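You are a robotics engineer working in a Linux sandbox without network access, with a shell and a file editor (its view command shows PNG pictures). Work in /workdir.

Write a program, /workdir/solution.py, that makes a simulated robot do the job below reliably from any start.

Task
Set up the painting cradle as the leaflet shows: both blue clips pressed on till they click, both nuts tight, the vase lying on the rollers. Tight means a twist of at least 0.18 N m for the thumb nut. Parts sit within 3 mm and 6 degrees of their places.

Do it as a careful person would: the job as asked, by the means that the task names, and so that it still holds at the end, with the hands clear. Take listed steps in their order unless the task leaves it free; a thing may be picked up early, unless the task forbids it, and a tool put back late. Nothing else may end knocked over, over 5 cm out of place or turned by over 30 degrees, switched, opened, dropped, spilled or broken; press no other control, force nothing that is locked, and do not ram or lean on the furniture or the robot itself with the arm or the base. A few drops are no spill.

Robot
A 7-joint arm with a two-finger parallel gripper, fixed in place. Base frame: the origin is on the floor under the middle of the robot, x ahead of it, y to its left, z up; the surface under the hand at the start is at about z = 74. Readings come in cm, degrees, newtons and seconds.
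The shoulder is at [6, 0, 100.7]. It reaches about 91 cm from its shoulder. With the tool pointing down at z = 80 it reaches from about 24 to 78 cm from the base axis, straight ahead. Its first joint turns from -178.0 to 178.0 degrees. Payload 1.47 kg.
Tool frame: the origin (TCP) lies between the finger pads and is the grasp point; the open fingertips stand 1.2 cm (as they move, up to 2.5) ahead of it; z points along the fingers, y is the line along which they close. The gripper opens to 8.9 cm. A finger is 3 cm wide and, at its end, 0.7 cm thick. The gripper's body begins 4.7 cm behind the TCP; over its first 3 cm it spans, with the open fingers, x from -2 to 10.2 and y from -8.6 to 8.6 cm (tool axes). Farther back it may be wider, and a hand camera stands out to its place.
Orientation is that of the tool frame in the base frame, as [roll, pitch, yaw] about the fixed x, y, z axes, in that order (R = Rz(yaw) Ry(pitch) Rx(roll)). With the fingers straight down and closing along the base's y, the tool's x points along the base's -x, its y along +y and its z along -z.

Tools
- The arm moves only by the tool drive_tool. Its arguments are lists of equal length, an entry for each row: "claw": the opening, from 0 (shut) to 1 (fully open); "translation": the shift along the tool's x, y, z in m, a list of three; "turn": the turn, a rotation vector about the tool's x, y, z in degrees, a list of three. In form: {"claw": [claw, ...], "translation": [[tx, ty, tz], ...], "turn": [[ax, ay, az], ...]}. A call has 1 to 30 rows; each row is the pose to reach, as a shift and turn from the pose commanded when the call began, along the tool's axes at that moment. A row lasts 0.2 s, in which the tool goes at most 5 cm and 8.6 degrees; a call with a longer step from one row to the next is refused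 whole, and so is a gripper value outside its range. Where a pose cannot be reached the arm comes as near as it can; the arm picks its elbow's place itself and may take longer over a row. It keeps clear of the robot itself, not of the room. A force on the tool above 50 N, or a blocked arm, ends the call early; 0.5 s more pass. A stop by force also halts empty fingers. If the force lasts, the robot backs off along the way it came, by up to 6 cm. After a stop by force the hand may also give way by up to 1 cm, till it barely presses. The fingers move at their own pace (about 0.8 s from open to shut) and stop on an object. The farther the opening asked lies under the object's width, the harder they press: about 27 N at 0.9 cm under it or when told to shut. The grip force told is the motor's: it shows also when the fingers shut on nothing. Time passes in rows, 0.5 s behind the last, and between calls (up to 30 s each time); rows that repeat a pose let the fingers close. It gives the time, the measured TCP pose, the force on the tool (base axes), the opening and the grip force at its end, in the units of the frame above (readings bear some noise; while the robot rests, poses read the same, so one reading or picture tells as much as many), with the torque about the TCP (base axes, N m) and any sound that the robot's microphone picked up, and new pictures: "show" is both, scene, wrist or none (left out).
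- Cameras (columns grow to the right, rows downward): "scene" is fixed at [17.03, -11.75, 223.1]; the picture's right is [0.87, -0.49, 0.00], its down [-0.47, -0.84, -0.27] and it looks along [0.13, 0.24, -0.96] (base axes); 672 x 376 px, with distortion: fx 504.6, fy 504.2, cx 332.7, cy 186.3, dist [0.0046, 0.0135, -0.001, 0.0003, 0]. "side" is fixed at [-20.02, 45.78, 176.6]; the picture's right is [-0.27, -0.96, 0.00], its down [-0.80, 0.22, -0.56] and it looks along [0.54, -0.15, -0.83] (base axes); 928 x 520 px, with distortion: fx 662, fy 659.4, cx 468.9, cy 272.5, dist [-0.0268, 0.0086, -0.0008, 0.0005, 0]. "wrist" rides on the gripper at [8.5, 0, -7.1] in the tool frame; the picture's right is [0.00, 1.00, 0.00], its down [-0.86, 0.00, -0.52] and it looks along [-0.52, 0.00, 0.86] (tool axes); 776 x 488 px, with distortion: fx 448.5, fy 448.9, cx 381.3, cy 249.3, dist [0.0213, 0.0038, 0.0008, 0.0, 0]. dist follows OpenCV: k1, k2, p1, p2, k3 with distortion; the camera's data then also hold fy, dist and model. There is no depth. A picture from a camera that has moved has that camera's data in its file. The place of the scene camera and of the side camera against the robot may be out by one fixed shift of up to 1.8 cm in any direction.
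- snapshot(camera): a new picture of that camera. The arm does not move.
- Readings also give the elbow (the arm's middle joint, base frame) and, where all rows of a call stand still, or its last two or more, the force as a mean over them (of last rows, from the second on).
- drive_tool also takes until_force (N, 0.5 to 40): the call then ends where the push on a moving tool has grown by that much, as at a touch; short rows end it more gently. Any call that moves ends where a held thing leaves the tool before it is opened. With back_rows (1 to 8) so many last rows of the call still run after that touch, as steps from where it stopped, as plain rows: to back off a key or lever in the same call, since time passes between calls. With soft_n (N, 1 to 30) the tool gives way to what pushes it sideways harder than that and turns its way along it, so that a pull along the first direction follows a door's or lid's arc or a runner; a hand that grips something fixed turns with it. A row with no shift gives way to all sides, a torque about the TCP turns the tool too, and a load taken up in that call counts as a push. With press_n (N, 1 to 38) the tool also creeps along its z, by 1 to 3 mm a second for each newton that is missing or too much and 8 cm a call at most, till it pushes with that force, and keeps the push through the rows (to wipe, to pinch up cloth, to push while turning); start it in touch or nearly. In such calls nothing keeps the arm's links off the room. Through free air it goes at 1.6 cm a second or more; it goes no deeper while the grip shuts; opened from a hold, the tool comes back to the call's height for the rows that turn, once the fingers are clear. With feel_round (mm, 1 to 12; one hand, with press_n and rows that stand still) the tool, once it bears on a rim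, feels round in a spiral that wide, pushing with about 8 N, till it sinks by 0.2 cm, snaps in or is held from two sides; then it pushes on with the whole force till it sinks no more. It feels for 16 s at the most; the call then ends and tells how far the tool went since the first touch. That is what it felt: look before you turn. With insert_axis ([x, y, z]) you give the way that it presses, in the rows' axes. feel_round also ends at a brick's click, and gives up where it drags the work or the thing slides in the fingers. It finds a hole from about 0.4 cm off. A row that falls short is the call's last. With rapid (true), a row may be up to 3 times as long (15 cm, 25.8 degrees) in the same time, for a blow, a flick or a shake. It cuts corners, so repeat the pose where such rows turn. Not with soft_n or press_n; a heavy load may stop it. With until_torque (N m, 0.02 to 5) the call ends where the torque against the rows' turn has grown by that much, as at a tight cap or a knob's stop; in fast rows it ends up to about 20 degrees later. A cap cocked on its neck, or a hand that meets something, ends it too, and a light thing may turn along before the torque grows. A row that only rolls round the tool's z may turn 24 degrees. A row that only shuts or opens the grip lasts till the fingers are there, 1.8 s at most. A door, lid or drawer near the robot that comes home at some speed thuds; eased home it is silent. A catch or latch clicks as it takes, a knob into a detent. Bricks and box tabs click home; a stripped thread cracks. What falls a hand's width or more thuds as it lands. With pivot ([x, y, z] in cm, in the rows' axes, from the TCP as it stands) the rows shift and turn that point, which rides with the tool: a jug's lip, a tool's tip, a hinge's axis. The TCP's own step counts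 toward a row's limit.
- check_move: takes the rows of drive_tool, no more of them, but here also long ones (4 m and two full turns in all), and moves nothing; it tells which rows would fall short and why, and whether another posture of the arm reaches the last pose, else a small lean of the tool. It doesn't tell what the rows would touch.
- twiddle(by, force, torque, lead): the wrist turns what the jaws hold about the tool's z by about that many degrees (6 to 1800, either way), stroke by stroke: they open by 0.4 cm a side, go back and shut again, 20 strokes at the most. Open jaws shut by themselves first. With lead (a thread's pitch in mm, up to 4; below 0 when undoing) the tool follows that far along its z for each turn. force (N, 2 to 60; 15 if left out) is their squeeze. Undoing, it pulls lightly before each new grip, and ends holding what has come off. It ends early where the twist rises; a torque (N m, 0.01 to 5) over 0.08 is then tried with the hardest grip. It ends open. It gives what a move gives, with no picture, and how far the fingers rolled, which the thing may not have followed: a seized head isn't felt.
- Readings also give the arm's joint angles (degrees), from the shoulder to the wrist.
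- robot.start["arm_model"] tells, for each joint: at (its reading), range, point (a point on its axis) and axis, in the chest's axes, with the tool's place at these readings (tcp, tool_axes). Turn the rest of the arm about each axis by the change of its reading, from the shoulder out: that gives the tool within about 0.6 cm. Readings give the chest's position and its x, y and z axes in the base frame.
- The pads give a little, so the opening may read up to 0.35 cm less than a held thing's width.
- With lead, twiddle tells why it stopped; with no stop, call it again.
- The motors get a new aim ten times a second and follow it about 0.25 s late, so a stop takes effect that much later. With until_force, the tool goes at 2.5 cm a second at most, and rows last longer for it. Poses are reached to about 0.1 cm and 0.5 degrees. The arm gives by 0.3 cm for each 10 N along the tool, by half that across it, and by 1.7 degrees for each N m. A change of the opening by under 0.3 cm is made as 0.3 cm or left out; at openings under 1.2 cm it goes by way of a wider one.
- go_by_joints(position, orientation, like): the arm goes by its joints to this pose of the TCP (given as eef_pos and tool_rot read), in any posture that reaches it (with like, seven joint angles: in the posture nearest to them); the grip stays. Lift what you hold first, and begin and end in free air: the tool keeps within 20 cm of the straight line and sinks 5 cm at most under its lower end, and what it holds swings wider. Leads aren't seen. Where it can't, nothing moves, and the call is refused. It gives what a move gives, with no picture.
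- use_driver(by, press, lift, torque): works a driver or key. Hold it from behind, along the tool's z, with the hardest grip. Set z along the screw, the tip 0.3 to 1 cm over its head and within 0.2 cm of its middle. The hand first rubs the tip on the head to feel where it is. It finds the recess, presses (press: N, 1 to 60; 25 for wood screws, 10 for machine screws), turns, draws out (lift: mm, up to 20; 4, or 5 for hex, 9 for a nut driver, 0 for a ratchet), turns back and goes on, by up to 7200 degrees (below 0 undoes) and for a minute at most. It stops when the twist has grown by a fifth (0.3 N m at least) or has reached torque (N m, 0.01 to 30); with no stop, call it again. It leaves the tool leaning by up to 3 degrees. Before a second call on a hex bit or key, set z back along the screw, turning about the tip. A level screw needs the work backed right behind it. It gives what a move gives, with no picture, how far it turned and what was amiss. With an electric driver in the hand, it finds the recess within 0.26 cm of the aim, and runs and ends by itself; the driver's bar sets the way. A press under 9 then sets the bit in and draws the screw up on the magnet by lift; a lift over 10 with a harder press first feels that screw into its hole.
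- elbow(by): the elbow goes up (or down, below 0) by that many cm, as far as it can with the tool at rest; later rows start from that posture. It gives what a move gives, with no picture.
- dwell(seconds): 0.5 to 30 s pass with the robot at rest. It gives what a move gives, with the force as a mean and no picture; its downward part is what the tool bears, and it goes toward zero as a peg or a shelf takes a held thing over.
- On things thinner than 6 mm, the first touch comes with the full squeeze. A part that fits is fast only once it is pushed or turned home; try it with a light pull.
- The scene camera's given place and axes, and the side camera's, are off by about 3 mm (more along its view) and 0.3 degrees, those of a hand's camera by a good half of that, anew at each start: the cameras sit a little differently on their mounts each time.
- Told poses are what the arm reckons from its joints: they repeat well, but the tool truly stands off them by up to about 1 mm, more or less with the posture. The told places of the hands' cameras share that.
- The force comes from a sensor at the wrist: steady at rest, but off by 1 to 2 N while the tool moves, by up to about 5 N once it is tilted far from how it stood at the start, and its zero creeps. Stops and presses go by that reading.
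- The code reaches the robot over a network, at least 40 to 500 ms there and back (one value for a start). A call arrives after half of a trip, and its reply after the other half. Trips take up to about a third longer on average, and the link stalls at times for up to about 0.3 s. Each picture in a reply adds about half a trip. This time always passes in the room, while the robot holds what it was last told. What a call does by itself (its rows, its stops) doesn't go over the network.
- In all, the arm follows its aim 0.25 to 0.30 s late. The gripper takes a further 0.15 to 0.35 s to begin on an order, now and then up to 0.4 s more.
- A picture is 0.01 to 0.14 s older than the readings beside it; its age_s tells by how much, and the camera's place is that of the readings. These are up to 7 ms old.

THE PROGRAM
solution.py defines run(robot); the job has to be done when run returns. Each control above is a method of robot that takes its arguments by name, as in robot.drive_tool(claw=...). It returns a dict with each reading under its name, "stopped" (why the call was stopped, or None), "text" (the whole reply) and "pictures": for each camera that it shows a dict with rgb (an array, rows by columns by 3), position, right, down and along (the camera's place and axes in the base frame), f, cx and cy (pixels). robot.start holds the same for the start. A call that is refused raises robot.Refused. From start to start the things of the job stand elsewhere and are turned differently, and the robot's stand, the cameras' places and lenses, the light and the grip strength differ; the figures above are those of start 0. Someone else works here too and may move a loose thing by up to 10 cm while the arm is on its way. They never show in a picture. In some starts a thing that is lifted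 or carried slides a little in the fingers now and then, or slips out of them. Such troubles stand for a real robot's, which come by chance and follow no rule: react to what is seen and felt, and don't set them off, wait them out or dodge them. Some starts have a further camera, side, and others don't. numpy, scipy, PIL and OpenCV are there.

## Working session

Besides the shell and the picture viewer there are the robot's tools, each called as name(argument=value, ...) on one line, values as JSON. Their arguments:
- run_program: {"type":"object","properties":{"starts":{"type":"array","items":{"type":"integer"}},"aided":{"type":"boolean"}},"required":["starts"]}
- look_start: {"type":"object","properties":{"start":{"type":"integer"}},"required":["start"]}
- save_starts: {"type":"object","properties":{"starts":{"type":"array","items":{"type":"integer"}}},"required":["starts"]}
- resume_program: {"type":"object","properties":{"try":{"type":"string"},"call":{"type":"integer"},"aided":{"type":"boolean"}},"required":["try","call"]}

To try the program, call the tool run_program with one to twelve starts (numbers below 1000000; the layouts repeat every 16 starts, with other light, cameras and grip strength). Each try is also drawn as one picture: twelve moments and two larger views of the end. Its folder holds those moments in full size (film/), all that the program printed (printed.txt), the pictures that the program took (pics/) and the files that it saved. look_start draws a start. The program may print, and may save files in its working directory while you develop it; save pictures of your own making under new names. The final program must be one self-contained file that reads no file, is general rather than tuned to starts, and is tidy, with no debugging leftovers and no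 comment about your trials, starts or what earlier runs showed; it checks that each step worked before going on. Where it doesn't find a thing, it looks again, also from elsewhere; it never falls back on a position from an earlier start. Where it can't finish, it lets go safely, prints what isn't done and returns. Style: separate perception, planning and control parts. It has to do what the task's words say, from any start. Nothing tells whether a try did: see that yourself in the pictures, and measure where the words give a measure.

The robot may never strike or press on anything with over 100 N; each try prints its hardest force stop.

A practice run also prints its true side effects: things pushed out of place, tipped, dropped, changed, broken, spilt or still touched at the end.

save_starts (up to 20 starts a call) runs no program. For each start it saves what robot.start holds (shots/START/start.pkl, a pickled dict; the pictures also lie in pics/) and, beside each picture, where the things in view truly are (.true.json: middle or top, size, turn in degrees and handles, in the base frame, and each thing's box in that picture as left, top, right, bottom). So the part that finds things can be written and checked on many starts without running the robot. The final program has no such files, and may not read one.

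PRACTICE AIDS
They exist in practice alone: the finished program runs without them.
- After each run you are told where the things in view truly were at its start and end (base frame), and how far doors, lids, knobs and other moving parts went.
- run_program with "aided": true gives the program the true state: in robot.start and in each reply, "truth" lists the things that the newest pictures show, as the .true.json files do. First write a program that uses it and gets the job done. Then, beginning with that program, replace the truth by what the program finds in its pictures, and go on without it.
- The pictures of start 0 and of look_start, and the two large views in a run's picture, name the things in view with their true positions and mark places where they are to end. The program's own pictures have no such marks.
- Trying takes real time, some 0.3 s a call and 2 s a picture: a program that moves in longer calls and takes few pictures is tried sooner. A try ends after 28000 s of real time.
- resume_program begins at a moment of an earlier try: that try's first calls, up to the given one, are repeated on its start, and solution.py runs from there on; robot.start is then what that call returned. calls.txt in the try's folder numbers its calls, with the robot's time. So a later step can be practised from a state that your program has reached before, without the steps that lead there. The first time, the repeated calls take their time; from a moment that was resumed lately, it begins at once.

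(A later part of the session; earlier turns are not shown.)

```bash
cd /workdir; cat src/00*.py src/10*.py src/20*.py
```

```text
"""Sets up the painting cradle in the order of its leaflet.

Units are centimetres, degrees and newtons; a pose is a 4 x 4 matrix.
Sections: geometry, models, perception, planning, control, the job.
"""
import itertools
from collections import Counter
from dataclasses import dataclass, field, replace
from functools import cached_property, lru_cache

import cv2
import numpy as np
from numpy.linalg import inv, norm
from scipy.spatial import ConvexHull
from scipy.spatial.transform import Rotation


class Trouble(Exception):
    """A step did not go as planned; it may be tried again."""


# ======================================================================
# Geometry
# ======================================================================

UP = np.array([0.0, 0.0, 1.0])


def frame(x=0.0, y=0.0, z=0.0, yaw=0.0, pitch=0.0, roll=0.0):
    angles = np.radians([yaw, pitch, roll])
    (cy, cp, cr), (sy, sp, sr) = np.cos(angles), np.sin(angles)
    return np.array([[cy * cp, cy * sp * sr - sy * cr, cy * sp * cr + sy * sr, x],
                     [sy * cp, sy * sp * sr + cy * cr, sy * sp * cr - cy * sr, y],
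                     [-sp, cp * sr, cp * cr, z],
                     [0, 0, 0, 1]])


def nudge(change):
    """The pose for a shift and a rotation vector, six numbers in all."""
    pose = np.eye(4)
    pose[:3, :3] = cv2.Rodrigues(np.radians(np.asarray(change[3:], float)))[0]
    pose[:3, 3] = change[:3]
    return pose


def difference(start, end):
    """Shift and rotation vector from one pose to another, in the first one's axes."""
    step = inv(start) @ end
    return np.r_[step[:3, 3], Rotation.from_matrix(step[:3, :3]).as_rotvec(degrees=True)]


def shifted(pose, x=0.0, y=0.0, z=0.0):
    """The pose moved along the room's axes."""
    moved = pose.copy()
    moved[..., :3, 3] += x, y, z
    return moved


def spun(pose, angle, centre):
    """The pose turned about the vertical through a point."""
    return frame(*centre, angle) @ shifted(pose, *-np.asarray(centre))


def apply(pose, points):
    """Points carried by a pose, or by each of many poses."""
    shift = pose[:3, 3] if pose.ndim == 2 else pose[..., None, :3, 3]
    return np.asarray(points, float) @ np.swapaxes(pose[..., :3, :3], -1, -2) + shift


def unit(vectors):
    return vectors / (norm(vectors, axis=-1, keepdims=True) + 1e-12)


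def dot(a, b):
    return np.sum(a * b, axis=-1)


def heading(vector):
    return np.degrees(np.arctan2(vector[1], vector[0]))


def wrap(angle):
    return (angle + 180.0) % 360.0 - 180.0


def gap(a, b):
    """Level distance between two poses."""
    return norm(a[:2, 3] - b[:2, 3])


def straight(start, end, step=3.5, turn=7.0):
    """Poses on the line from start (left out) to end."""
    change = difference(start, end)
    count = int(np.ceil(max(norm(change[:3]) / step, norm(change[3:]) / turn, 1e-6)))
    return [start @ nudge(change * k / count) for k in range(1, count + 1)]


def circle(radius, z, x=0.0, y=0.0, count=32):
    angle = np.arange(count) * 2 * np.pi / count
    return np.c_[x + radius * np.cos(angle), y + radius * np.sin(angle), np.full(count, z)]


def oblong(half_x, half_y, z, radius=0.0, x=0.0, y=0.0):
    """Counterclockwise outline of a rectangle with round corners."""
    points = []
    for quarter, (sx, sy) in enumerate([(1, 1), (-1, 1), (-1, -1), (1, -1)]):
        for angle in np.radians(90 * quarter + np.linspace(0, 90, 5 if radius else 1)):
            points.append([x + sx * (half_x - radius) + radius * np.cos(angle),
                           y + sy * (half_y - radius) + radius * np.sin(angle), z])
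    return np.array(points)


def box(xs, ys, zs):
    return np.array(list(itertools.product(xs, ys, zs)), float)


def drum(profile, x=0.0, y=0.0):
    """Corner points of a convex body of revolution, from (radius, height) pairs."""
    return np.vstack([circle(radius, z, x, y, 12) for radius, z in profile])


class Solids:
    """A set of convex bodies, each given by its bounding planes."""

    def __init__(self, bodies=()):
        self.bodies = list(bodies)
        self.planes = np.vstack(self.bodies) if self.bodies else np.zeros((0, 4))
        self.first = np.cumsum([0] + [len(body) for body in self.bodies[:-1]])

    @classmethod
    def around(cls, point_sets):
        """The hulls of sets of points. Planes that touch a tall one aslant make its distances truer."""
        slants = unit(box((-1, 0, 1), (-1, 0, 1), (1,)))
        bodies = []
        for points in point_sets:
            planes = ConvexHull(points).equations
            if np.ptp(points[:, 2]) > 1.4:
                planes = np.r_[planes, np.c_[slants, -(points @ slants.T).max(axis=0)]]
            bodies.append(np.unique(planes.round(6), axis=0))
        return cls(bodies)

    def at(self, pose):
        back = inv(pose)
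        return Solids(body @ back for body in self.bodies)

    def grown(self, margin):
        return Solids(body - [0, 0, 0, margin] for body in self.bodies)

    def __add__(self, other):
        return Solids(self.bodies + other.bodies)

    def near(self, point, radius):
        return Solids(body for body in self.bodies if (body @ np.r_[point, 1]).max() < radius)

    def _heights(self, points):
        return points @ self.planes[:, :3].T + self.planes[:, 3]

    def distance(self, points):
        """A lower bound of each point's distance to the bodies; negative inside."""
        if not self.bodies:
            return np.full(points.shape[:-1], np.inf)
        flat = np.c_[points.reshape(-1, 3), np.ones(points.size // 3)].T.astype(np.float32)
        least = np.min([(body.astype(np.float32) @ flat).max(axis=0) for body in self.bodies], axis=0)
        return least.reshape(points.shape[:-1])

    def hide(self, eye, points):
        """Whether a body stands between the eye and each point."""
        if not self.bodies or not len(points):
            return np.zeros(len(points), bool)
        near = self._heights(eye)
        slope = self._heights(points) - near
        slope[np.abs(slope) < 1e-9] = 1e-9
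        cut = -near / slope
        enter = np.maximum.reduceat(np.where(slope < 0, cut, 0.0), self.first, axis=1)
        leave = np.minimum.reduceat(np.where(slope > 0, cut, 1.0), self.first, axis=1)
        return (np.maximum(enter, 0.0) < np.minimum(leave, 1.0)).any(axis=1)


NOTHING = Solids()
OUTLINE, CREASE, BORDER = 0, 1, 2


@dataclass
class Edges:
    """Directed edges with the normals of the faces on their left and right.

    An OUTLINE edge shows only against the background, a CREASE also between its two
    faces, and a BORDER has the part's colour on its left face alone.
    """
    start: np.ndarray
    end: np.ndarray
    left: np.ndarray
    right: np.ndarray
    style: np.ndarray

    def at(self, pose):
        turn = pose[:3, :3].T
        return Edges(apply(pose, self.start), apply(pose, self.end),
                     self.left @ turn, self.right @ turn, self.style)

    def __add__(self, other):
        return Edges(*(np.concatenate(pair) for pair in zip(vars(self).values(), vars(other).values())))


def loft(rings, styles=None, ribs=OUTLINE, hollow=False):
    """Edges of a body, or a hollow in a level top, through counterclockwise rings, lowest first."""
    rings = np.array(rings)[:, ::-1] if hollow else np.array(rings)
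    ahead = np.roll(rings, -1, axis=1)
    along = ahead - rings
    sides = unit(np.cross(along[:-1] + along[1:], rings[1:] + ahead[1:] - rings[:-1] - ahead[:-1]))
    top = np.tile(UP, (1, rings.shape[1], 1))
    faces = np.concatenate([top if hollow else -top, sides, top])
    level = Edges(*(a.reshape(-1, 3) for a in (rings, ahead, faces[1:], faces[:-1])),
                  np.repeat(styles or [OUTLINE] * len(rings), rings.shape[1]))
    rising = Edges(*(a.reshape(-1, 3) for a in (rings[:-1], rings[1:], np.roll(sides, 1, axis=1), sides)),
                   np.full(sides.shape[0] * sides.shape[1], ribs))
    return level + rising


def lathe(profile, styles=None, x=0.0, y=0.0, hollow=False):
    return loft([circle(radius, z, x, y) for radius, z in profile], styles, hollow=hollow)


def patch(outline, hole=False, style=BORDER):
    """The border of a flat, level area of the part's colour, or of a hole in it."""
    outline = outline[::-1] if hole else outline
    normals = np.tile(UP, (len(outline), 1))
    return Edges(outline, np.roll(outline, -1, axis=0), normals, normals, np.full(len(outline), style))


# ======================================================================
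# Models: the parts, their places on the cradle, the hand
# ======================================================================

@dataclass
class Hold:
    """A place where the jaws may take a part."""
    point: tuple
    width: float
    cost: float = 0.0
    across: int = 1     # the part's axis that the jaws close along


def holds_along(z, width, aside):
    """The middle of a long part and, as a second choice, a place towards either end."""
    return [Hold((x, 0, z), width, 0.6 * (x != 0)) for x in (0, -aside, aside)]


AS_LAID_OUT, ON_END, ON_SIDE = frame(), frame(pitch=90), frame(roll=90)


@dataclass(eq=False)
class Kind:
    """A kind of part. Its origin is under its middle, x runs along a long part."""
    name: str
    colour: str
    edges: Edges
    bodies: list
    holds: list = ()
    axis: int = None            # the axis that it is round about
    patch: np.ndarray = None    # the corners of what shows of its colour, if not all its edges
    stances: list = (AS_LAID_OUT,)      # how it can be put on the table, the most useful way first
    tipped_edges: Edges = None  # what shows when it does not stand, if that is more

    def __post_init__(self):
        self.patch = self.edges.start if self.patch is None else self.patch
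        self.tipped_edges = self.tipped_edges or self.edges
        self.solids = Solids.around(self.bodies)
        self.corners = np.vstack(self.bodies)
        self.middle = (self.corners.min(axis=0) + self.corners.max(axis=0)) / 2
        self.skin = np.vstack([skin_points(body) for body in self.bodies])

    def resting(self, stance, spot, yaw):
        """The pose in which it rests in a stance with its middle over a spot."""
        pose = stance @ frame(*-self.middle)
        return frame(*spot, yaw) @ shifted(pose, z=-apply(pose, self.corners)[:, 2].min())


def skin_points(body, spacing=1.2):
    """Evenly spread points on the edges of a convex body."""
    pairs = {tuple(sorted(pair)) for face in ConvexHull(body).simplices
             for pair in itertools.combinations(face, 2)}
    points = np.vstack([np.linspace(body[i], body[j], int(norm(body[i] - body[j]) / spacing) + 2)
                        for i, j in sorted(pairs)])
    return points[np.unique(np.round(points / spacing), axis=0, return_index=True)[1]]


BASE_TOP, POCKET_FLOOR, STUD_TOP = 2.0, 1.0, 10.1
CRADLE_Y, CHEEK_X, NOTCH_X, CHEEK_TOP, AXLE_Z = 2.2, 7.5, 2.2, 5.9, 4.6
STUD_X, STUD_Y, CUP_X, CUP_Y = 11.0, -6.2, 12.1, 4.0
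CLIP_SKIRT, ROLLER_RADIUS, VASE_RADIUS, SLOT_FLOOR = 1.1, 1.4, 2.5, 0.8


def model_base():
    edges = loft([oblong(14.97, 8.47, z, 0.8) for z in (POCKET_FLOOR, BASE_TOP)])
    throat, styles = BASE_TOP - 0.2, [BORDER, OUTLINE, OUTLINE]
    for x, half_x, half_y in ((-CHEEK_X, 0.65, 4.58), (CHEEK_X, 0.65, 4.58), (0, 5.6, 2.85)):
        edges += loft([oblong(half_x + e, half_y + e, z, 0, x, CRADLE_Y)
                       for e, z in ((0, POCKET_FLOOR), (0, throat), (0.2, BASE_TOP))], styles, hollow=True)
    edges += lathe([(1.87, POCKET_FLOOR), (1.87, throat), (2.07, BASE_TOP)], styles, CUP_X, CUP_Y, True)
    strips = [((-15, 15), (-8.5, -2.4)), ((-15, 15), (6.8, 8.5)), ((-15, -8.2), (-3, 7)),
              ((-6.8, -5.6), (-3, 7)), ((5.6, 6.8), (-3, 7)), ((8.2, 10.2), (-3, 7))]
    bodies = [box(xs, ys, (0, throat)) for xs, ys in strips]
    bodies += [drum([(0.3, BASE_TOP), (0.3, STUD_TOP)], x, STUD_Y) for x in (-STUD_X, STUD_X)]
    return Kind("cradle base", "board", edges, bodies)


def model_pan():
    edges = loft([oblong(5.43, 2.7, z, 0.57) for z in (0, 1.8)]) + patch(oblong(5.2, 2.47, 1.8, 0.35), style=CREASE)
    return Kind("drip pan", "white", edges, [box((-5.45, 5.45), (-2.7, 2.7), (0, 1.8))],
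                holds_along(1.45, 5.4, 3.2) + [Hold((x, 0, 0.9), 5.4, 1.0) for x in (-3.6, 3.6)],
                stances=(AS_LAID_OUT, ON_END))


def model_cheek():
    top, low, bevel = CHEEK_TOP, AXLE_Z - 0.4, 0.3
    lands = [(NOTCH_X + 0.45, 4.5), (-NOTCH_X + 0.45, NOTCH_X - 0.45), (-4.5, -NOTCH_X - 0.45)]
    profile, bodies = [(-4.5, 0), (4.5, 0)], [box((-4.5, 4.5), (-0.6, 0.6), (0, low))]
    for index, (left, right) in enumerate(lands):
        land = [(right, low), (right, top - bevel), (right - bevel, top),
                (left + bevel, top), (left, top - bevel), (left, low)]
        profile += land[index == 0:len(land) - (index == 2)]
        bodies.append(np.array([(x, y, z) for x, z in land for y in (-0.6, 0.6)]))
    edges = loft([[(x, z, y) for x, z in profile] for y in (-0.6, 0.6)], [CREASE] * 2, CREASE)
    bodies.append(drum([(0.28, top), (0.2, 6.4)]))
    holds = holds_along(4.2, 1.2, 3.0) + [Hold((x, 0, top / 2), top, 1.0, 2) for x in (-3.4, 3.4)]
    return Kind("slotted cheek", "beech", edges.at(ON_SIDE), bodies, holds, stances=(AS_LAID_OUT, ON_END, ON_SIDE))


def model_roller():
    rubber = [(ROLLER_RADIUS, -6.37), (ROLLER_RADIUS, 6.37)]
    bodies = [apply(ON_END, drum(profile)) for profile in (rubber, [(0.4, -8.6), (0.4, 8.6)])]
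    edges = lathe(rubber, [CREASE] * 2).at(ON_END)
    return Kind("rubber roller", "red", edges, bodies, holds_along(0, 2 * ROLLER_RADIUS, 3.0), 0)


def model_clip():
    edges = loft([oblong(3.8, 0.97, z, 0.3) for z in (CLIP_SKIRT, 1.8)]) + patch(circle(0.31, 1.8), hole=True)
    bodies = [box((-3.8, 3.8), (-1, 1), (CLIP_SKIRT, 1.8))]
    for y in (-0.8, 0.8):
        edges += loft([oblong(1.4, 0.17, z, 0, 0, y) for z in (0, CLIP_SKIRT)])
        bodies.append(box((-1.4, 1.4), (y - 0.17, y + 0.17), (0, CLIP_SKIRT)))
    holds = holds_along(1.45, 2.0, 2.2) + [Hold((0, 0, z), 7.6, 1.0, 0) for z in (1.45, 1.2)]
    return Kind("keeper clip", "blue", edges, bodies, holds, stances=(AS_LAID_OUT, ON_SIDE))


def model_pillar():
    """Of bright steel; while it stands, its side mirrors the table and only the top shows well."""
    profile = [(1.1, 0), (1.1, 5.8)]
    top = patch(circle(1.1, 5.8)) + patch(circle(0.34, 5.8), hole=True)
    return Kind("rest pillar", "steel", top + top.at(frame(z=5.8, roll=180)), [drum(profile)], [Hold((0, 0, 4.3), 2.2)], 2,
                circle(1.1, 5.8), (AS_LAID_OUT, ON_END), lathe(profile, [CREASE] * 2))


def model_rest():
    edges = loft([oblong(12.8 - bevel, 1.4 - bevel, z, 0.8 - bevel)
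                  for bevel, z in ((0.03, 0.1), (0.03, 1.0), (0.2, 1.2))])
    for x in (-STUD_X, STUD_X):
        edges += patch(circle(0.43, 1.2, x), hole=True)
    holds = [Hold((x, 0, 0.7), 2.8) for x in (-4.5, 4.5)]       # from where the camera sees a hole
    return Kind("hand rest", "walnut", edges, [box((-12.8, 12.8), (-1.4, 1.4), (0, 1.2))], holds)


def model_nut():
    profile = [(1.27, 0), (1.27, 1.36), (0.65, 1.8)]
    return Kind("thumb nut", "black", lathe(profile), [drum(profile)], [Hold((0, 0, 0.9), 2.54)], 2,
                stances=(AS_LAID_OUT, ON_END))


def model_cup():
    profile = [(1.8, 0), (1.8, 4.8)]
    edges = lathe(profile) + lathe([(1.62, 0.5), (1.62, 4.8)], hollow=True)
    return Kind("brush cup", "green", edges, [drum(profile)], [Hold((0, 0, 3.5), 3.6), Hold((0, 0, 1.5), 3.6, 2.0)], 2,
                circle(1.64, 4.8), (AS_LAID_OUT, ON_END))


def model_vase():
    """The painted band round its foot, which shows well, and the clear glass, which shows faintly."""
    paint = lathe([(VASE_RADIUS, 0.55), (VASE_RADIUS, 4.0)])
    profile = [(VASE_RADIUS, 0), (VASE_RADIUS, 8.4), (1.45, 10.6), (2.0, 12.1)]
    bodies = [drum(profile[:3]), drum(profile[2:])]
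    vase = Kind("vase", "purple", paint, bodies, [Hold((0, 0, 5.8), 2 * VASE_RADIUS)], 2, circle(1.3, 2.2),
                (AS_LAID_OUT, ON_END))
    return vase, Kind("vase's glass", "any", lathe(profile), bodies, axis=2)


def model_leaflet():
    """Origin under the middle of the front edge; the sheet leans back along y."""
    sheet = loft([oblong(21, 14.85, z, 0, 0, 14.85) for z in (-0.2, 0)]).at(frame(z=0.1, roll=63))
    wedge = [(x, y, z) for x in (-21, 21) for y, z in ((0, 0), (13.5, 26.6), (14.2, 26.3), (19.3, 0))]
    return Kind("leaflet", "paper", sheet, [np.array(wedge, float)], patch=oblong(21, 1.5, 0, 0, 0, 1.5))


def model_tray(name, colour, half_x, half_y, height):
    edges = loft([oblong(half_x, half_y, z, 0.7) for z in (0, height)])
    return Kind(name, colour, edges, [box((-half_x, half_x), (-half_y, half_y), (0, height))])


BASE, PAN, CHEEK, ROLLER, CLIP = model_base(), model_pan(), model_cheek(), model_roller(), model_clip()
PILLAR, REST, NUT, CUP, LEAFLET = model_pillar(), model_rest(), model_nut(), model_cup(), model_leaflet()
VASE, GLASS = model_vase()
BOARD = Solids.around([box((-15, 15), (-8.5, 8.5), (0, BASE_TOP))])     # the base without its pockets
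ROLLER_TRAY = model_tray("roller holder", "beech red", 7.6, 5.2, 1.4)
CHEEK_TRAY = model_tray("cheek holder", "beech", 5.77, 5.57, 2.0)
STOCK = [(CHEEK_TRAY, 1), (CHEEK, 2), (ROLLER_TRAY, 1), (ROLLER, 2), (REST, 1), (CUP, 1), (PAN, 1), (CLIP, 2),
         (VASE, 1), (NUT, 2), (PILLAR, 2)]


def equivalents(kind, pose):
    """The poses that are the same to a part."""
    if kind.axis is None:
        return np.array([pose, pose @ frame(yaw=180)])
    turns = [nudge(angle * np.eye(6)[3 + kind.axis]) for angle in range(0, 360, 6)]
    if kind in (ROLLER, PILLAR):
        turns += [turn @ frame(*kind.middle, pitch=180) @ frame(*-kind.middle) for turn in turns]
    return pose @ np.array(turns)


@dataclass(eq=False)
class Part:
    kind: Kind
    pose: np.ndarray
    score: float = 1.0      # the share of its visible edges that the pictures bore out
    shown: int = 0          # how many points on those edges were in view

    @cached_property
    def solids(self):
        return self.kind.solids.at(self.pose)

    @property
    def middle(self):
        return apply(self.pose, self.kind.middle)

    @property
    def corners(self):
        return apply(self.pose, self.kind.corners)

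    def tilt_from(self, stance):
        """How far it is from resting in a stance; what makes no difference to its shape does not count."""
        ups = equivalents(self.kind, stance)[:, 2, :3]
        return np.degrees(np.arccos(np.clip(ups @ self.pose[2, :3], -1, 1).max()))

    def miss(self, other):
        """How far it stands out of the room that another pose of it fills."""
        return other.solids.distance(self.corners).max()


@dataclass(eq=False)
class Step:
    """One part's place on the base, as the leaflet shows it."""
    kind: Kind
    place: np.ndarray
    travel: float               # from where the part meets its guides to its place
    most_lean: float = 50.0     # of the tool that brings it


def leaflet_steps():
    axle = POCKET_FLOOR + AXLE_Z
    clip = POCKET_FLOOR + CHEEK_TOP - CLIP_SKIRT
    rest = BASE_TOP + 5.8
    vase = axle + np.sqrt((ROLLER_RADIUS + VASE_RADIUS) ** 2 - NOTCH_X ** 2)
    sides = (-1, 1)
    return ([Step(PAN, frame(0, CRADLE_Y, POCKET_FLOOR), 1.0)]
            + [Step(CHEEK, frame(s * CHEEK_X, CRADLE_Y, POCKET_FLOOR, 90), 1.0) for s in sides]
            + [Step(ROLLER, frame(0, CRADLE_Y + s * NOTCH_X, axle), 1.5) for s in sides]
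            + [Step(CLIP, frame(s * CHEEK_X, CRADLE_Y, clip, 90), 1.1, 31.0) for s in sides]
            + [Step(PILLAR, frame(s * STUD_X, STUD_Y, BASE_TOP), STUD_TOP - BASE_TOP) for s in sides]
            + [Step(REST, frame(0, STUD_Y, rest), STUD_TOP - rest)]
            + [Step(NUT, frame(s * STUD_X, STUD_Y, rest + 1.2), 1.0, 2.0) for s in sides]
            + [Step(CUP, frame(CUP_X, CUP_Y, POCKET_FLOOR), 1.0)]
            + [Step(VASE, frame(-6.05, CRADLE_Y, vase) @ ON_END, 1.2)])


@dataclass
class Table:
    """The top: its middle with y pointing away from the robot, and its half length and depth."""
    pose: np.ndarray
    half: np.ndarray

    @property
    def z(self):
        return self.pose[2, 3]

    def holds(self, points, margin=0.0):
        return np.all(np.abs(apply(inv(self.pose), points)[..., :2]) < self.half - margin, axis=-1)

    @property
    def solids(self):
        """The top and the walls that may stand along its ends and its back."""
        x, y = self.half + 0.5
        planes = [(0, 0, 1, 0), (1, 0, 0, x), (-1, 0, 0, x), (0, -1, 0, y)]
        return Solids(np.array([plane], float) for plane in planes).at(self.pose)


@dataclass
class World:
    """What stands where, as last seen."""
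    table: Table
    base: Part = None
    things: list = field(default_factory=list)      # loose parts, holders, the leaflet
    done: list = field(default_factory=list)        # the steps whose parts are on the base
    lost: list = field(default_factory=list)        # parts that have gone missing, where they were last
    failed: list = field(default_factory=list)      # tool poses at which something went wrong

    def fitted(self, step):
        return Part(step.kind, self.base.pose @ step.place)

    def parts(self, without=()):
        found = [thing for thing in self.things + [self.base] if thing and thing not in without]
        return found + [self.fitted(step) for step in self.done if step not in without]

    def changed(self, gone=(), new=()):
        return replace(self, things=[thing for thing in self.things if thing not in gone] + list(new))

    def of(self, kind):
        return [thing for thing in self.things if thing.kind is kind]

    def missing(self):
        """The kinds of which something is not accounted for, once for each piece."""
        known = [part.kind for part in self.parts()]
        return [kind for kind, count in STOCK for _ in range(count - known.count(kind))]

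    def lose(self, part):
        self.things.remove(part)
        self.lost.append(part)

    def screens(self, without=()):
        """What may hide a part from a camera. The holders don't count: parts sit down in them."""
        return self.solids([*without, *self.of(ROLLER_TRAY), *self.of(CHEEK_TRAY)])

    def solids(self, without=()):
        return sum((part.solids for part in self.parts(without)), Solids())

    def obstacles(self):
        return self.solids() + BOARD.at(self.base.pose) + self.table.solids + PEDESTAL


SHOULDER = np.array([6.0, 0.0, 100.7])
UPPER_ARM, FOREARM, FOREARM_KINK, WRIST_BACK, WRIST_ASIDE = 29.77, 35.12, np.radians(12.75), 24.68, 7.6
PEDESTAL = Solids.around([drum([(9.0, 60), (9.0, 108)], *SHOULDER[:2])])
HAND_DOWN = frame(roll=180)
FULL_OPENING = 8.88


def fingertip(opening):
    """How far the fingertips stand ahead of the TCP; they swing on links 5.5 cm long."""
    return np.sqrt(5.5 ** 2 - (3.55 - (FULL_OPENING - opening) / 2) ** 2) - 3.0


def hand_balls(opening):
    """Balls (x, y, z, radius) that fill the hand, in the tool's frame."""
    tip, inner = fingertip(opening), opening / 2
    knuckle = np.array([0, 5.8 + 0.24 * opening, tip - 6.8 - 0.17 * opening, 1.0])
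    half = [(x, inner + 0.35, tip - back, 0.35) for x in (-1.15, 0, 1.15) for back in np.arange(0.35, 4.3, 0.75)]
    half += [(0, inner + 0.6, tip - back, 0.6) for back in (1.6, 2.6, 3.6)]
    half += list(np.linspace([0, inner + 0.9, tip - 4.8, 1.0], knuckle, 4))
    half += [(0, 3.3, -6.9, 2.2), (0, 1.1, -6.9, 2.2), (0, 2.4, -10.0, 3.0), (0, 1.5, -14.0, 4.0)]
    rest = [(9.4, 0, -8.6, 2.3), (6.8, 0, -10.8, 1.1), (4.6, 0, -12.2, 1.1), (-4.0, 0, -10.5, 2.8),
            (0, 0, -18.0, 5.5), (0, 0, -24.0, 5.5)]
    return np.vstack([half, np.array(half) * [1, -1, 1, 1], rest])


@lru_cache(maxsize=None)
def finger_solids(opening):
    """What the fingers hide from the hand's camera, in the tool's frame."""
    tip, inner = fingertip(opening), opening / 2
    return Solids.around(box(xs, side * (inner + np.array(ys)), tip - np.array(zs)) for side in (-1, 1)
                         for xs, ys, zs in (((-1.6, 1.6), (0, 0.75), (0, 4.4)),
                                            ((-1.0, 1.0), (0, 1.3), (0.7, 4.4)),
                                            ((-1.6, 1.6), (-0.1, 2.2), (4.0, 8.0))))

cat: 'src/00*.py': No such file or directory
```

```bash
cd /workdir; cat src/30*.py src/40*.py
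```

```text
# ======================================================================
# Perception: pictures and model fits
# ======================================================================

# Per colour: its palest and its fullest tint, as log(R/G) and log(B/G) after white balance,
# the tolerance about them, and its range of brightness against the table's.
COLOURS = {
    "table": ((-0.13, 0.06), (-0.16, 0.10), 0.06, (0.35, 1.9)),
    "board": ((0.18, -0.24), (0.36, -0.56), 0.10, (0.15, 2.0)),
    "beech": ((0.14, -0.24), (0.27, -0.50), 0.09, (0.15, 2.0)),
    "walnut": ((0.18, -0.13), (0.45, -0.36), 0.09, (0.10, 0.9)),
    "red": ((0.55, -0.12), (1.30, -0.35), 0.22, (0.15, 2.0)),
    "blue": ((-0.30, 0.30), (-0.75, 0.65), 0.15, (0.15, 2.0)),
    "green": ((-0.35, -0.22), (-1.50, -0.90), 0.22, (0.00, 1.5)),
    "purple": ((0.10, 0.45), (0.50, 1.00), 0.22, (0.15, 1.5)),
    "black": ((-0.05, 0.03), (0.03, -0.04), 0.14, (0.00, 0.5)),
    "white": ((-0.03, 0.02), (0.06, -0.06), 0.06, (0.35, 3.0)),
    "steel": ((-0.02, 0.01), (0.05, -0.06), 0.07, (0.55, 3.0)),
    "paper": ((-0.02, 0.01), (0.05, -0.07), 0.07, (0.65, 3.0)),
}
TABLE_TINT = np.array([-0.143, 0.08])


def tints(rgb):
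    logs = np.log(rgb + 3)
    return logs[..., [0, 2]] - logs[..., 1:2]


def disc(radius):
    return cv2.getStructuringElement(cv2.MORPH_ELLIPSE, (2 * radius + 1, 2 * radius + 1))


@dataclass
class Light:
    """The camera's colour cast and how bright it shows the table."""
    cast: np.ndarray = field(default_factory=lambda: np.zeros(2))
    level: float = 110.0


class View:
    """A picture with its camera's pose and lens."""

    def __init__(self, picture, light, mount_error=np.zeros(6), blind=Solids()):
        self.rgb = cv2.GaussianBlur(picture["rgb"].astype(np.float32), (0, 0), 0.8)
        self.size = np.array(self.rgb.shape[1::-1])
        self.focus = np.array([picture["f"], picture.get("fy", picture["f"])], float)
        self.centre = np.array([picture["cx"], picture["cy"]], float)
        self.lens = np.array(picture.get("dist", np.zeros(5)), float)
        self.told = np.eye(4)
        axes = np.array([picture["right"], picture["down"], picture["along"]], float).T
        self.told[:3, :3] = Rotation.from_matrix(axes).as_matrix()
        self.told[:3, 3] = picture["position"]
        self.pose = self.told @ nudge(mount_error)
        self.light, self.blind, self.maps = light, blind, {}

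    def likeness(self, colour):
        """How well each pixel fits a colour, or one of several, from 0 to 1."""
        if colour == "any":
            return np.full(self.rgb.shape[:2], 0.8, np.float32)
        if " " in colour:
            return np.max([self.likeness(name) for name in colour.split()], axis=0)
        if colour not in self.maps:
            pale, full, tolerance, (dark, bright) = COLOURS[colour]
            smooth = cv2.GaussianBlur(self.rgb, (0, 0), 0.7)
            tint = (tints(smooth) - self.light.cast) * np.clip((250 - smooth.max(axis=2, keepdims=True)) / 15, 0, 1)
            tint, line = tint - pale, np.subtract(full, pale)
            off = norm(tint - np.clip(tint @ line / (line @ line), 0, 1)[..., None] * line, axis=2)
            level = smooth.mean(axis=2) / self.light.level
            lit = np.clip(0.5 + np.minimum(level - dark, bright - level) / 0.15, 0, 1)
            likeness = (np.clip(1.5 - off / tolerance, 0, 1) * lit).astype(np.float32)
            if colour == "purple":      # painted in strips, with flowers on them
                likeness = cv2.morphologyEx(likeness, cv2.MORPH_CLOSE, disc(8))
            self.maps[colour] = likeness
        return self.maps[colour]

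    @property
    def eye(self):
        return self.pose[:3, 3]

    def pixels(self, points):
        """Pixels of points that are given in the camera's frame."""
        x, y = np.moveaxis(points[..., :2] / np.maximum(points[..., 2:], 0.5), -1, 0)
        k1, k2, p1, p2, k3 = self.lens
        r2 = np.minimum(x * x + y * y, 2.0)
        gain = 1 + r2 * (k1 + r2 * (k2 + r2 * k3))
        bent = [x * gain + 2 * p1 * x * y + p2 * (r2 + 2 * x * x), y * gain + p1 * (r2 + 2 * y * y) + 2 * p2 * x * y]
        return np.stack(bent, axis=-1) * self.focus + self.centre

    def project(self, points):
        return self.pixels(apply(inv(self.pose), points))

    def rays(self, pixels):
        matrix = np.array([[self.focus[0], 0, self.centre[0]], [0, self.focus[1], self.centre[1]], [0, 0, 1]])
        flat = cv2.undistortPoints(np.asarray(pixels, float).reshape(-1, 1, 2), matrix, self.lens)[:, 0]
        return np.c_[flat, np.ones(len(flat))] @ self.pose[:3, :3].T

    def on_level(self, pixels, z):
        """Where the rays through these pixels meet a height."""
        rays = self.rays(pixels)
        return self.eye + rays * ((z - self.eye[2]) / np.minimum(rays[:, 2], -1e-3))[:, None]

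    def frames(self, pixels, margin=4):
        return np.all((pixels >= margin) & (pixels < self.size - margin), axis=-1)

    def sees(self, points, blockers=Solids(), margin=4):
        return self.frames(self.project(points), margin) & ~(self.blind + blockers).hide(self.eye, points)

    def open_area(self, blockers):
        """A picture that is 0 where the fingers or the blockers show, else 1."""
        if blockers not in self.maps:
            grid = np.stack(np.meshgrid(*(np.arange(3, size, 6) for size in self.size)), axis=-1)
            hidden = (self.blind + blockers).hide(self.eye, self.eye + 200 * self.rays(grid))
            area = cv2.erode((~hidden).reshape(grid.shape[:2]).astype(np.float32), np.ones((3, 3)))
            self.maps[blockers] = cv2.resize(area, tuple(self.size.tolist()))
        return self.maps[blockers]


def sample(image, pixels):
    """Interpolated values of an image at a two-dimensional array of pixels."""
    return cv2.remap(image, pixels.astype(np.float32), None, cv2.INTER_LINEAR, borderMode=cv2.BORDER_REPLICATE)


def visible_edges(kind, pose, view, blockers, spacing):
    """Points on the edges that the view shows, in the part's frame.

    Returns the points, their directions with the part on the left, and which of them
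    should have another colour on the right.
    """
    edges, eye = kind.edges if abs(pose[2, 2]) > 0.9 else kind.tipped_edges, apply(inv(pose), view.eye)
    along = unit(edges.end - edges.start)
    left, right = dot(edges.left, eye - edges.start) > 0, dot(edges.right, eye - edges.start) > 0
    rim = (left != right) & (dot(np.cross(edges.left, edges.right), along) > 0)
    shown = np.flatnonzero(rim | (left & right & (edges.style != OUTLINE)))
    ends = [np.clip(view.project(apply(pose, p[shown])), -400, 1200) for p in (edges.start, edges.end)]
    marks = np.r_[0, np.cumsum(norm(ends[1] - ends[0], axis=1))]
    spots = np.arange(spacing / 2, marks[-1], spacing)
    which = np.searchsorted(marks, spots) - 1
    share = ((spots - marks[which]) / np.diff(marks)[which])[:, None]
    which = shown[which]
    points = edges.start[which] * (1 - share) + edges.end[which] * share
    keep = view.sees(apply(pose, points), blockers)
    if len(kind.bodies) > 1:
        keep &= ~kind.solids.grown(-0.07).hide(eye, points)
    directions = along[which] * np.where(left[which], 1, -1)[:, None]
    return points[keep], directions[keep], (rim | (edges.style == BORDER))[which][keep]


def outward_normals(view, to_camera, points, directions):
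    """Pixels of edge points, and the unit vectors across the edges, away from the part."""
    pixels = view.pixels(apply(to_camera, points))
    tangent = unit(view.pixels(apply(to_camera, points + 0.01 * directions)) - pixels)
    return pixels, tangent[..., ::-1] * [-1, 1]


@dataclass
class Matches:
    """Model points and the picture's edges that they belong to."""
    view: View
    points: np.ndarray
    pixels: np.ndarray
    normals: np.ndarray
    weights: np.ndarray

    def misses(self, to_camera):
        return dot(self.view.pixels(apply(to_camera, self.points)) - self.pixels, self.normals)


def match_edges(kind, pose, view, blockers, reach, spacing=4.0):
    """Looks across each visible model edge, up to reach pixels, for the part's edge."""
    points, directions, outer = visible_edges(kind, pose, view, blockers, spacing)
    if not len(points):
        return Matches(view, points, np.zeros((0, 2)), np.zeros((0, 2)), np.zeros(0))
    pixels, normals = outward_normals(view, inv(view.pose) @ pose, points, directions)
    offsets = np.arange(-reach - 3, reach + 3.01, 0.5)
    line = pixels[:, None] + offsets[:, None] * normals[:, None]
    aside = 1.5 * normals[:, None, ::-1] * [-1, 1]
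    colours = sum(sample(view.rgb, line + k * aside) for k in (-1, 0, 1)) / 3
    likeness = sample(view.likeness(kind.colour), line)
    slope = norm(colours[:, 4:] - colours[:, :-4], axis=2)
    before, here, after = slope[:, 3:-5], slope[:, 4:-4], slope[:, 5:-3]
    inside, outside, offsets = likeness[:, :-12], likeness[:, 12:], offsets[6:-6]
    strength = here / (here + 5 + 0.05 * colours[:, 6:-6].mean(axis=2))
    merit = strength * (here >= np.maximum(before, after))
    merit *= np.where(outer[:, None], inside * (1 - 0.6 * outside), 0.6 * np.maximum(inside, outside))
    merit *= view.frames(line[:, 6:-6], 2)
    best = np.arange(len(points)), np.argmax(merit * np.exp(-0.5 * (offsets / reach) ** 2), axis=1)
    bend = np.minimum(before[best] - 2 * here[best] + after[best], -1e-6)
    found = offsets[best[1]] + np.clip(0.25 * (before[best] - after[best]) / bend, -0.25, 0.25)
    return Matches(view, points, pixels + found[:, None] * normals, normals, merit[best])


def robust_solve(misses, weights, start, spread, tolerance):
    """Least squares that discounts outliers and keeps each unknown near zero by its spread."""
    x, spread = np.array(start, float), np.asarray(spread, float)
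    now = misses(x)
    slopes = np.stack([(misses(x + 1e-3 * e) - now) / 1e-3 for e in np.eye(len(x))], axis=1) * spread
    step = np.zeros(len(x))
    for scale in (3, 2, 1.4, 1, 1):
        trust = weights / (1 + ((now + slopes @ step) / (scale * tolerance)) ** 2) ** 2 / tolerance ** 2
        normal = slopes.T @ (slopes * trust[:, None]) + np.eye(len(x))
        step = -np.linalg.solve(normal, slopes.T @ (trust * now) + x / spread)
    return x + step * spread


# How far a fit may shift and turn a part, along and about the room's axes.
ON_LEVEL = (3.0, 3.0, 1e-4, 1e-4, 1e-4, 20.0)
UNTURNED = (3.0, 3.0, 1e-4, 1e-4, 1e-4, 1e-4)
ANY_HEIGHT = (3.0, 3.0, 3.0, 1e-4, 1e-4, 20.0)
FREE = (2.0, 2.0, 2.0, 10.0, 10.0, 10.0)


def fit_pose(part, views, blockers, spread, reaches):
    """Fits a part's edges to pictures, looking for them within ever fewer pixels."""
    axes, x = frame(*part.middle), np.zeros(6)
    local = inv(axes) @ part.pose
    for reach in reaches:
        found = [match_edges(part.kind, axes @ nudge(x) @ local, view, blockers, reach) for view in views]
        weights = np.concatenate([m.weights for m in found])
        if len(weights) < 6:
            return Part(part.kind, part.pose, 0.0)

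        def misses(change):
            return np.concatenate([m.misses(inv(m.view.pose) @ axes @ nudge(change) @ local) for m in found])

        x = robust_solve(misses, weights, x, spread, max(0.8, reach / 3))
    score = np.mean(np.minimum(weights / 0.25, 1) * (np.abs(misses(x)) < 1.5))
    return Part(part.kind, axes @ nudge(x) @ local, score, len(weights))


# ======================================================================
# Perception: finding things
# ======================================================================

TABLE_HEIGHT = 74.0
CELL = 0.3
LEAST_SCORE = 0.35


def measure_light(picture):
    """White balance and exposure from a picture that shows a good share of the blue table."""
    rgb = cv2.GaussianBlur(picture["rgb"].astype(np.float32), (0, 0), 3)[::4, ::4].reshape(-1, 3)
    rgb = rgb[rgb.mean(axis=1) > 40]
    tint = tints(rgb)
    blueness = tint[:, 1] - tint[:, 0]
    table = np.abs(blueness - np.percentile(blueness, 88)) < 0.06
    return Light(np.median(tint[table], axis=0) - TABLE_TINT, float(np.median(rgb[table].mean(axis=1))))


def find_table(views, z):
    """The rectangle round what the views show of the table's top."""
    points = []
    for view in views:
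        mask = cv2.morphologyEx((view.likeness("table") > 0.7).astype(np.uint8), cv2.MORPH_OPEN, np.ones((9, 9)))
        points.append(view.on_level(4 * np.argwhere(mask[::4, ::4])[:, ::-1], z)[:, :2])
    cells = np.vstack(points) - SHOULDER[:2] + 150
    cells = cells[((cells >= 0) & (cells < 300)).all(axis=1)].astype(int)
    plan = np.zeros((300, 300), np.uint8)
    plan[cells[:, 1], cells[:, 0]] = 1
    count, labels = cv2.connectedComponents(cv2.dilate(plan, np.ones((5, 5))))
    if count < 2:
        raise Trouble("the table is not in view")
    cells = np.argwhere(plan * (labels == np.bincount(labels[plan > 0]).argmax()))[:, ::-1]
    middle, size, angle = cv2.minAreaRect(cells.astype(np.float32))
    middle = np.array(middle) + 0.5 - 150
    yaw = angle + 90 * (size[1] > size[0])
    if np.sin(np.radians(heading(middle) - yaw)) < 0:
        yaw += 180
    return Table(frame(*(middle + SHOULDER[:2]), z, yaw), np.sort(size)[::-1] / 2)


def colour_map(colour, height, views, table, blockers, bulge=0.0):
    """A plan of the table: how well the views agree on a colour at this height above each cell.

    With a bulge, the colour is looked for that far in front of the cell.
    """
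    xs, ys = (np.arange(-half - 3, half + 3, CELL) for half in table.half)
    cells = apply(table.pose, np.stack([*np.meshgrid(xs, ys), np.full((len(ys), len(xs)), height)], axis=-1))
    total, weight = np.zeros((2, len(ys), len(xs)), np.float32)
    for view in views:
        pixels = view.project(cells + bulge * unit((view.eye - cells) * [1, 1, 0]))
        trust = sample(view.open_area(blockers), pixels) * view.frames(pixels) / norm(cells - view.eye, axis=2) ** 3
        total += trust * sample(view.likeness(colour), pixels)
        weight += trust
    return cells, total / (weight + 1e-12)


def stencil(outline, yaw):
    """A filter that answers with 1 to a patch of this outline on bare ground."""
    size = 2 * int(norm(outline[:, :2], axis=1).max() / CELL) + 13
    corners = apply(frame(yaw=yaw), outline)[:, :2] / CELL + size // 2
    inside = np.zeros((size, size), np.uint8)
    cv2.fillConvexPoly(inside, cv2.convexHull(np.round(corners * 16).astype(np.int32)), 1, shift=4)
    inside = cv2.erode(inside, cv2.getStructuringElement(cv2.MORPH_CROSS, (3, 3)))
    ring = cv2.dilate(inside, np.ones((9, 9))) - cv2.dilate(inside, np.ones((3, 3)))
    return (inside / inside.sum() - ring / ring.sum()).astype(np.float32)


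def candidates(kind, stance, views, world):
    """Likely poses of a part that rests in this stance, by its colour and outline, the best first."""
    table, outline = world.table, apply(stance, kind.patch)
    screen = world.of(LEAFLET)[0].solids if world.of(LEAFLET) else NOTHING
    cells, plan = colour_map(kind.colour, outline[:, 2].mean(), views, table, screen, VASE_RADIUS * (kind is VASE))
    upright_round = kind.axis == 2 and stance[2, 2] ** 2 > 0.9
    yaws = [0] if upright_round else range(-24, 25, 3) if kind is LEAFLET else range(-90, 90, 6)
    answers = np.array([cv2.filter2D(plan.astype(np.float32), -1, stencil(outline, yaw),
                                     borderType=cv2.BORDER_CONSTANT) for yaw in yaws])
    apart = 0.9 * np.ptp(outline[:, :2], axis=0).min() + 0.6
    merit = answers.max(axis=0) * table.holds(cells, 8.0 if kind is LEAFLET else 0.5)
    while merit.max() > 0.1:
        cell = np.unravel_index(merit.argmax(), merit.shape)
        yaw = heading(table.pose[:3, 0]) + yaws[answers[:, cell[0], cell[1]].argmax()]
        yield Part(kind, frame(*cells[cell][:2], table.z, yaw) @ stance, merit[cell])
        merit[norm(cells - cells[cell], axis=2) < apart] = 0


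def best_views(part, views, blockers, most=5):
    """The views that show a part best."""
    points = apply(part.pose, part.kind.edges.start[::3])
    merits = np.array([view.sees(points, blockers).mean() ** 2 / norm(view.eye - part.middle) for view in views])
    if part.kind is VASE:       # its paint shows only from the side
        merits *= [1 - dot(unit(view.eye - part.middle), part.pose[:3, 2]) ** 8 for view in views]
    return [views[i] for i in np.argsort(-merits)[:most] if merits[i] > 0]


def refit(part, views, blockers, slack=1.0, spread=ON_LEVEL):
    """A part's pose as the views show it, when it is within slack of where it was taken to be."""
    views = best_views(part, views, blockers)
    if not views:
        return Part(part.kind, part.pose, 0.0)
    widest = np.clip(slack * views[0].focus[0] / norm(views[0].eye - part.middle), 5, 30)
    if part.kind.axis == 2 and abs(part.pose[2, 2]) > 0.99:
        spread = (*spread[:5], 1e-4)
    return fit_pose(part, views, blockers, spread, np.round(np.geomspace(widest, 2, 6)))


def overlaps(part, others):
    """Whether the part's middle lies over the ground that another one stands on."""
    for other in others:
        outline = cv2.convexHull(other.corners[:, :2].astype(np.float32))
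        if cv2.pointPolygonTest(outline, part.middle[:2].tolist(), True) > -0.6:
            return True
    return False


def guesses(kind, count, views, world):
    """Poses that are worth a fit when looking for parts of a kind."""
    if kind is CHEEK:
        return [Part(CHEEK, tray.pose @ frame(yaw=yaw) @ frame(0, y, SLOT_FLOOR))
                for tray in world.of(CHEEK_TRAY) for yaw in (0, 90) for y in (-3, 3)]
    others = [part for part in world.parts() if (kind, part.kind) != (ROLLER, ROLLER_TRAY)]
    stance = frame(z=ROLLER_RADIUS * (kind is ROLLER))
    free = (part for part in candidates(kind, stance, views, world) if not overlaps(part, others))
    found = list(itertools.islice(free, count + 3))
    if kind is BASE:
        return [Part(BASE, part.pose @ frame(x, yaw=yaw), part.score)
                for part in found[:2] for x in (0, -2, 2) for yaw in (0, 180)]
    return [Part(kind, shifted(part.pose, z=SLOT_FLOOR * overlaps(part, world.of(ROLLER_TRAY))), part.score)
            for part in found]


def find(kind, count, views, world):
    """Up to count parts of a kind that the views show and the world does not hold yet."""
    blockers, fits = world.screens(), []
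    for guess in guesses(kind, count, views, world):
        part = refit(guess, views, blockers, 2.0 if kind in (LEAFLET, VASE) else 1.0)
        fits.append((part.score * guess.score ** 0.3, part))
    found = []
    for _, part in sorted(fits, key=lambda fit: -fit[0]):
        if part.score > LEAST_SCORE and not overlaps(part, found + world.of(kind)):
            found.append(part)
    return found[:count]


def take_stock(world, views):
    """Adds the missing things that the views show as they are laid out."""
    for kind, count in Counter(world.missing()).items():
        world.things += find(kind, count, views, world)


def review(world, views):
    """Follows the things that the views show shifted a little, and notes those that are gone."""
    for thing in [thing for thing in world.things if thing.kind is not LEAFLET]:
        blockers = world.screens(without=[thing])
        points = apply(thing.pose, thing.kind.edges.start)
        if sum(view.sees(points, blockers).mean() > 0.7 for view in views) > 1:
            seen = refit(thing, views, blockers, 0.7)
            if seen.score > 0.7 * thing.score:
                world.things[world.things.index(thing)] = seen
            elif thing.kind.holds:
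                world.lose(thing)


def calibrate(base, views, blockers):
    """The camera's error on its mount and the base's pose, from views taken all round the base."""
    x = np.zeros(12)
    spread = [0.2] * 3 + [0.25] * 3 + [1, 1, 0.5, 1e-4, 1e-4, 2]
    for reach in (8, 5, 3, 2, 2):
        for view in views:
            view.pose = view.told @ nudge(x[:6])
        found = [match_edges(BASE, base.pose @ nudge(x[6:]), view, blockers, reach) for view in views]

        def misses(y):
            return np.concatenate([m.misses(inv(m.view.told @ nudge(y[:6])) @ base.pose @ nudge(y[6:])) for m in found])

        weights = np.concatenate([m.weights for m in found]) * 0.1
        x = robust_solve(misses, weights, x, spread, max(0.8, reach / 3))
    return x[:6], Part(BASE, base.pose @ nudge(x[6:]))
```

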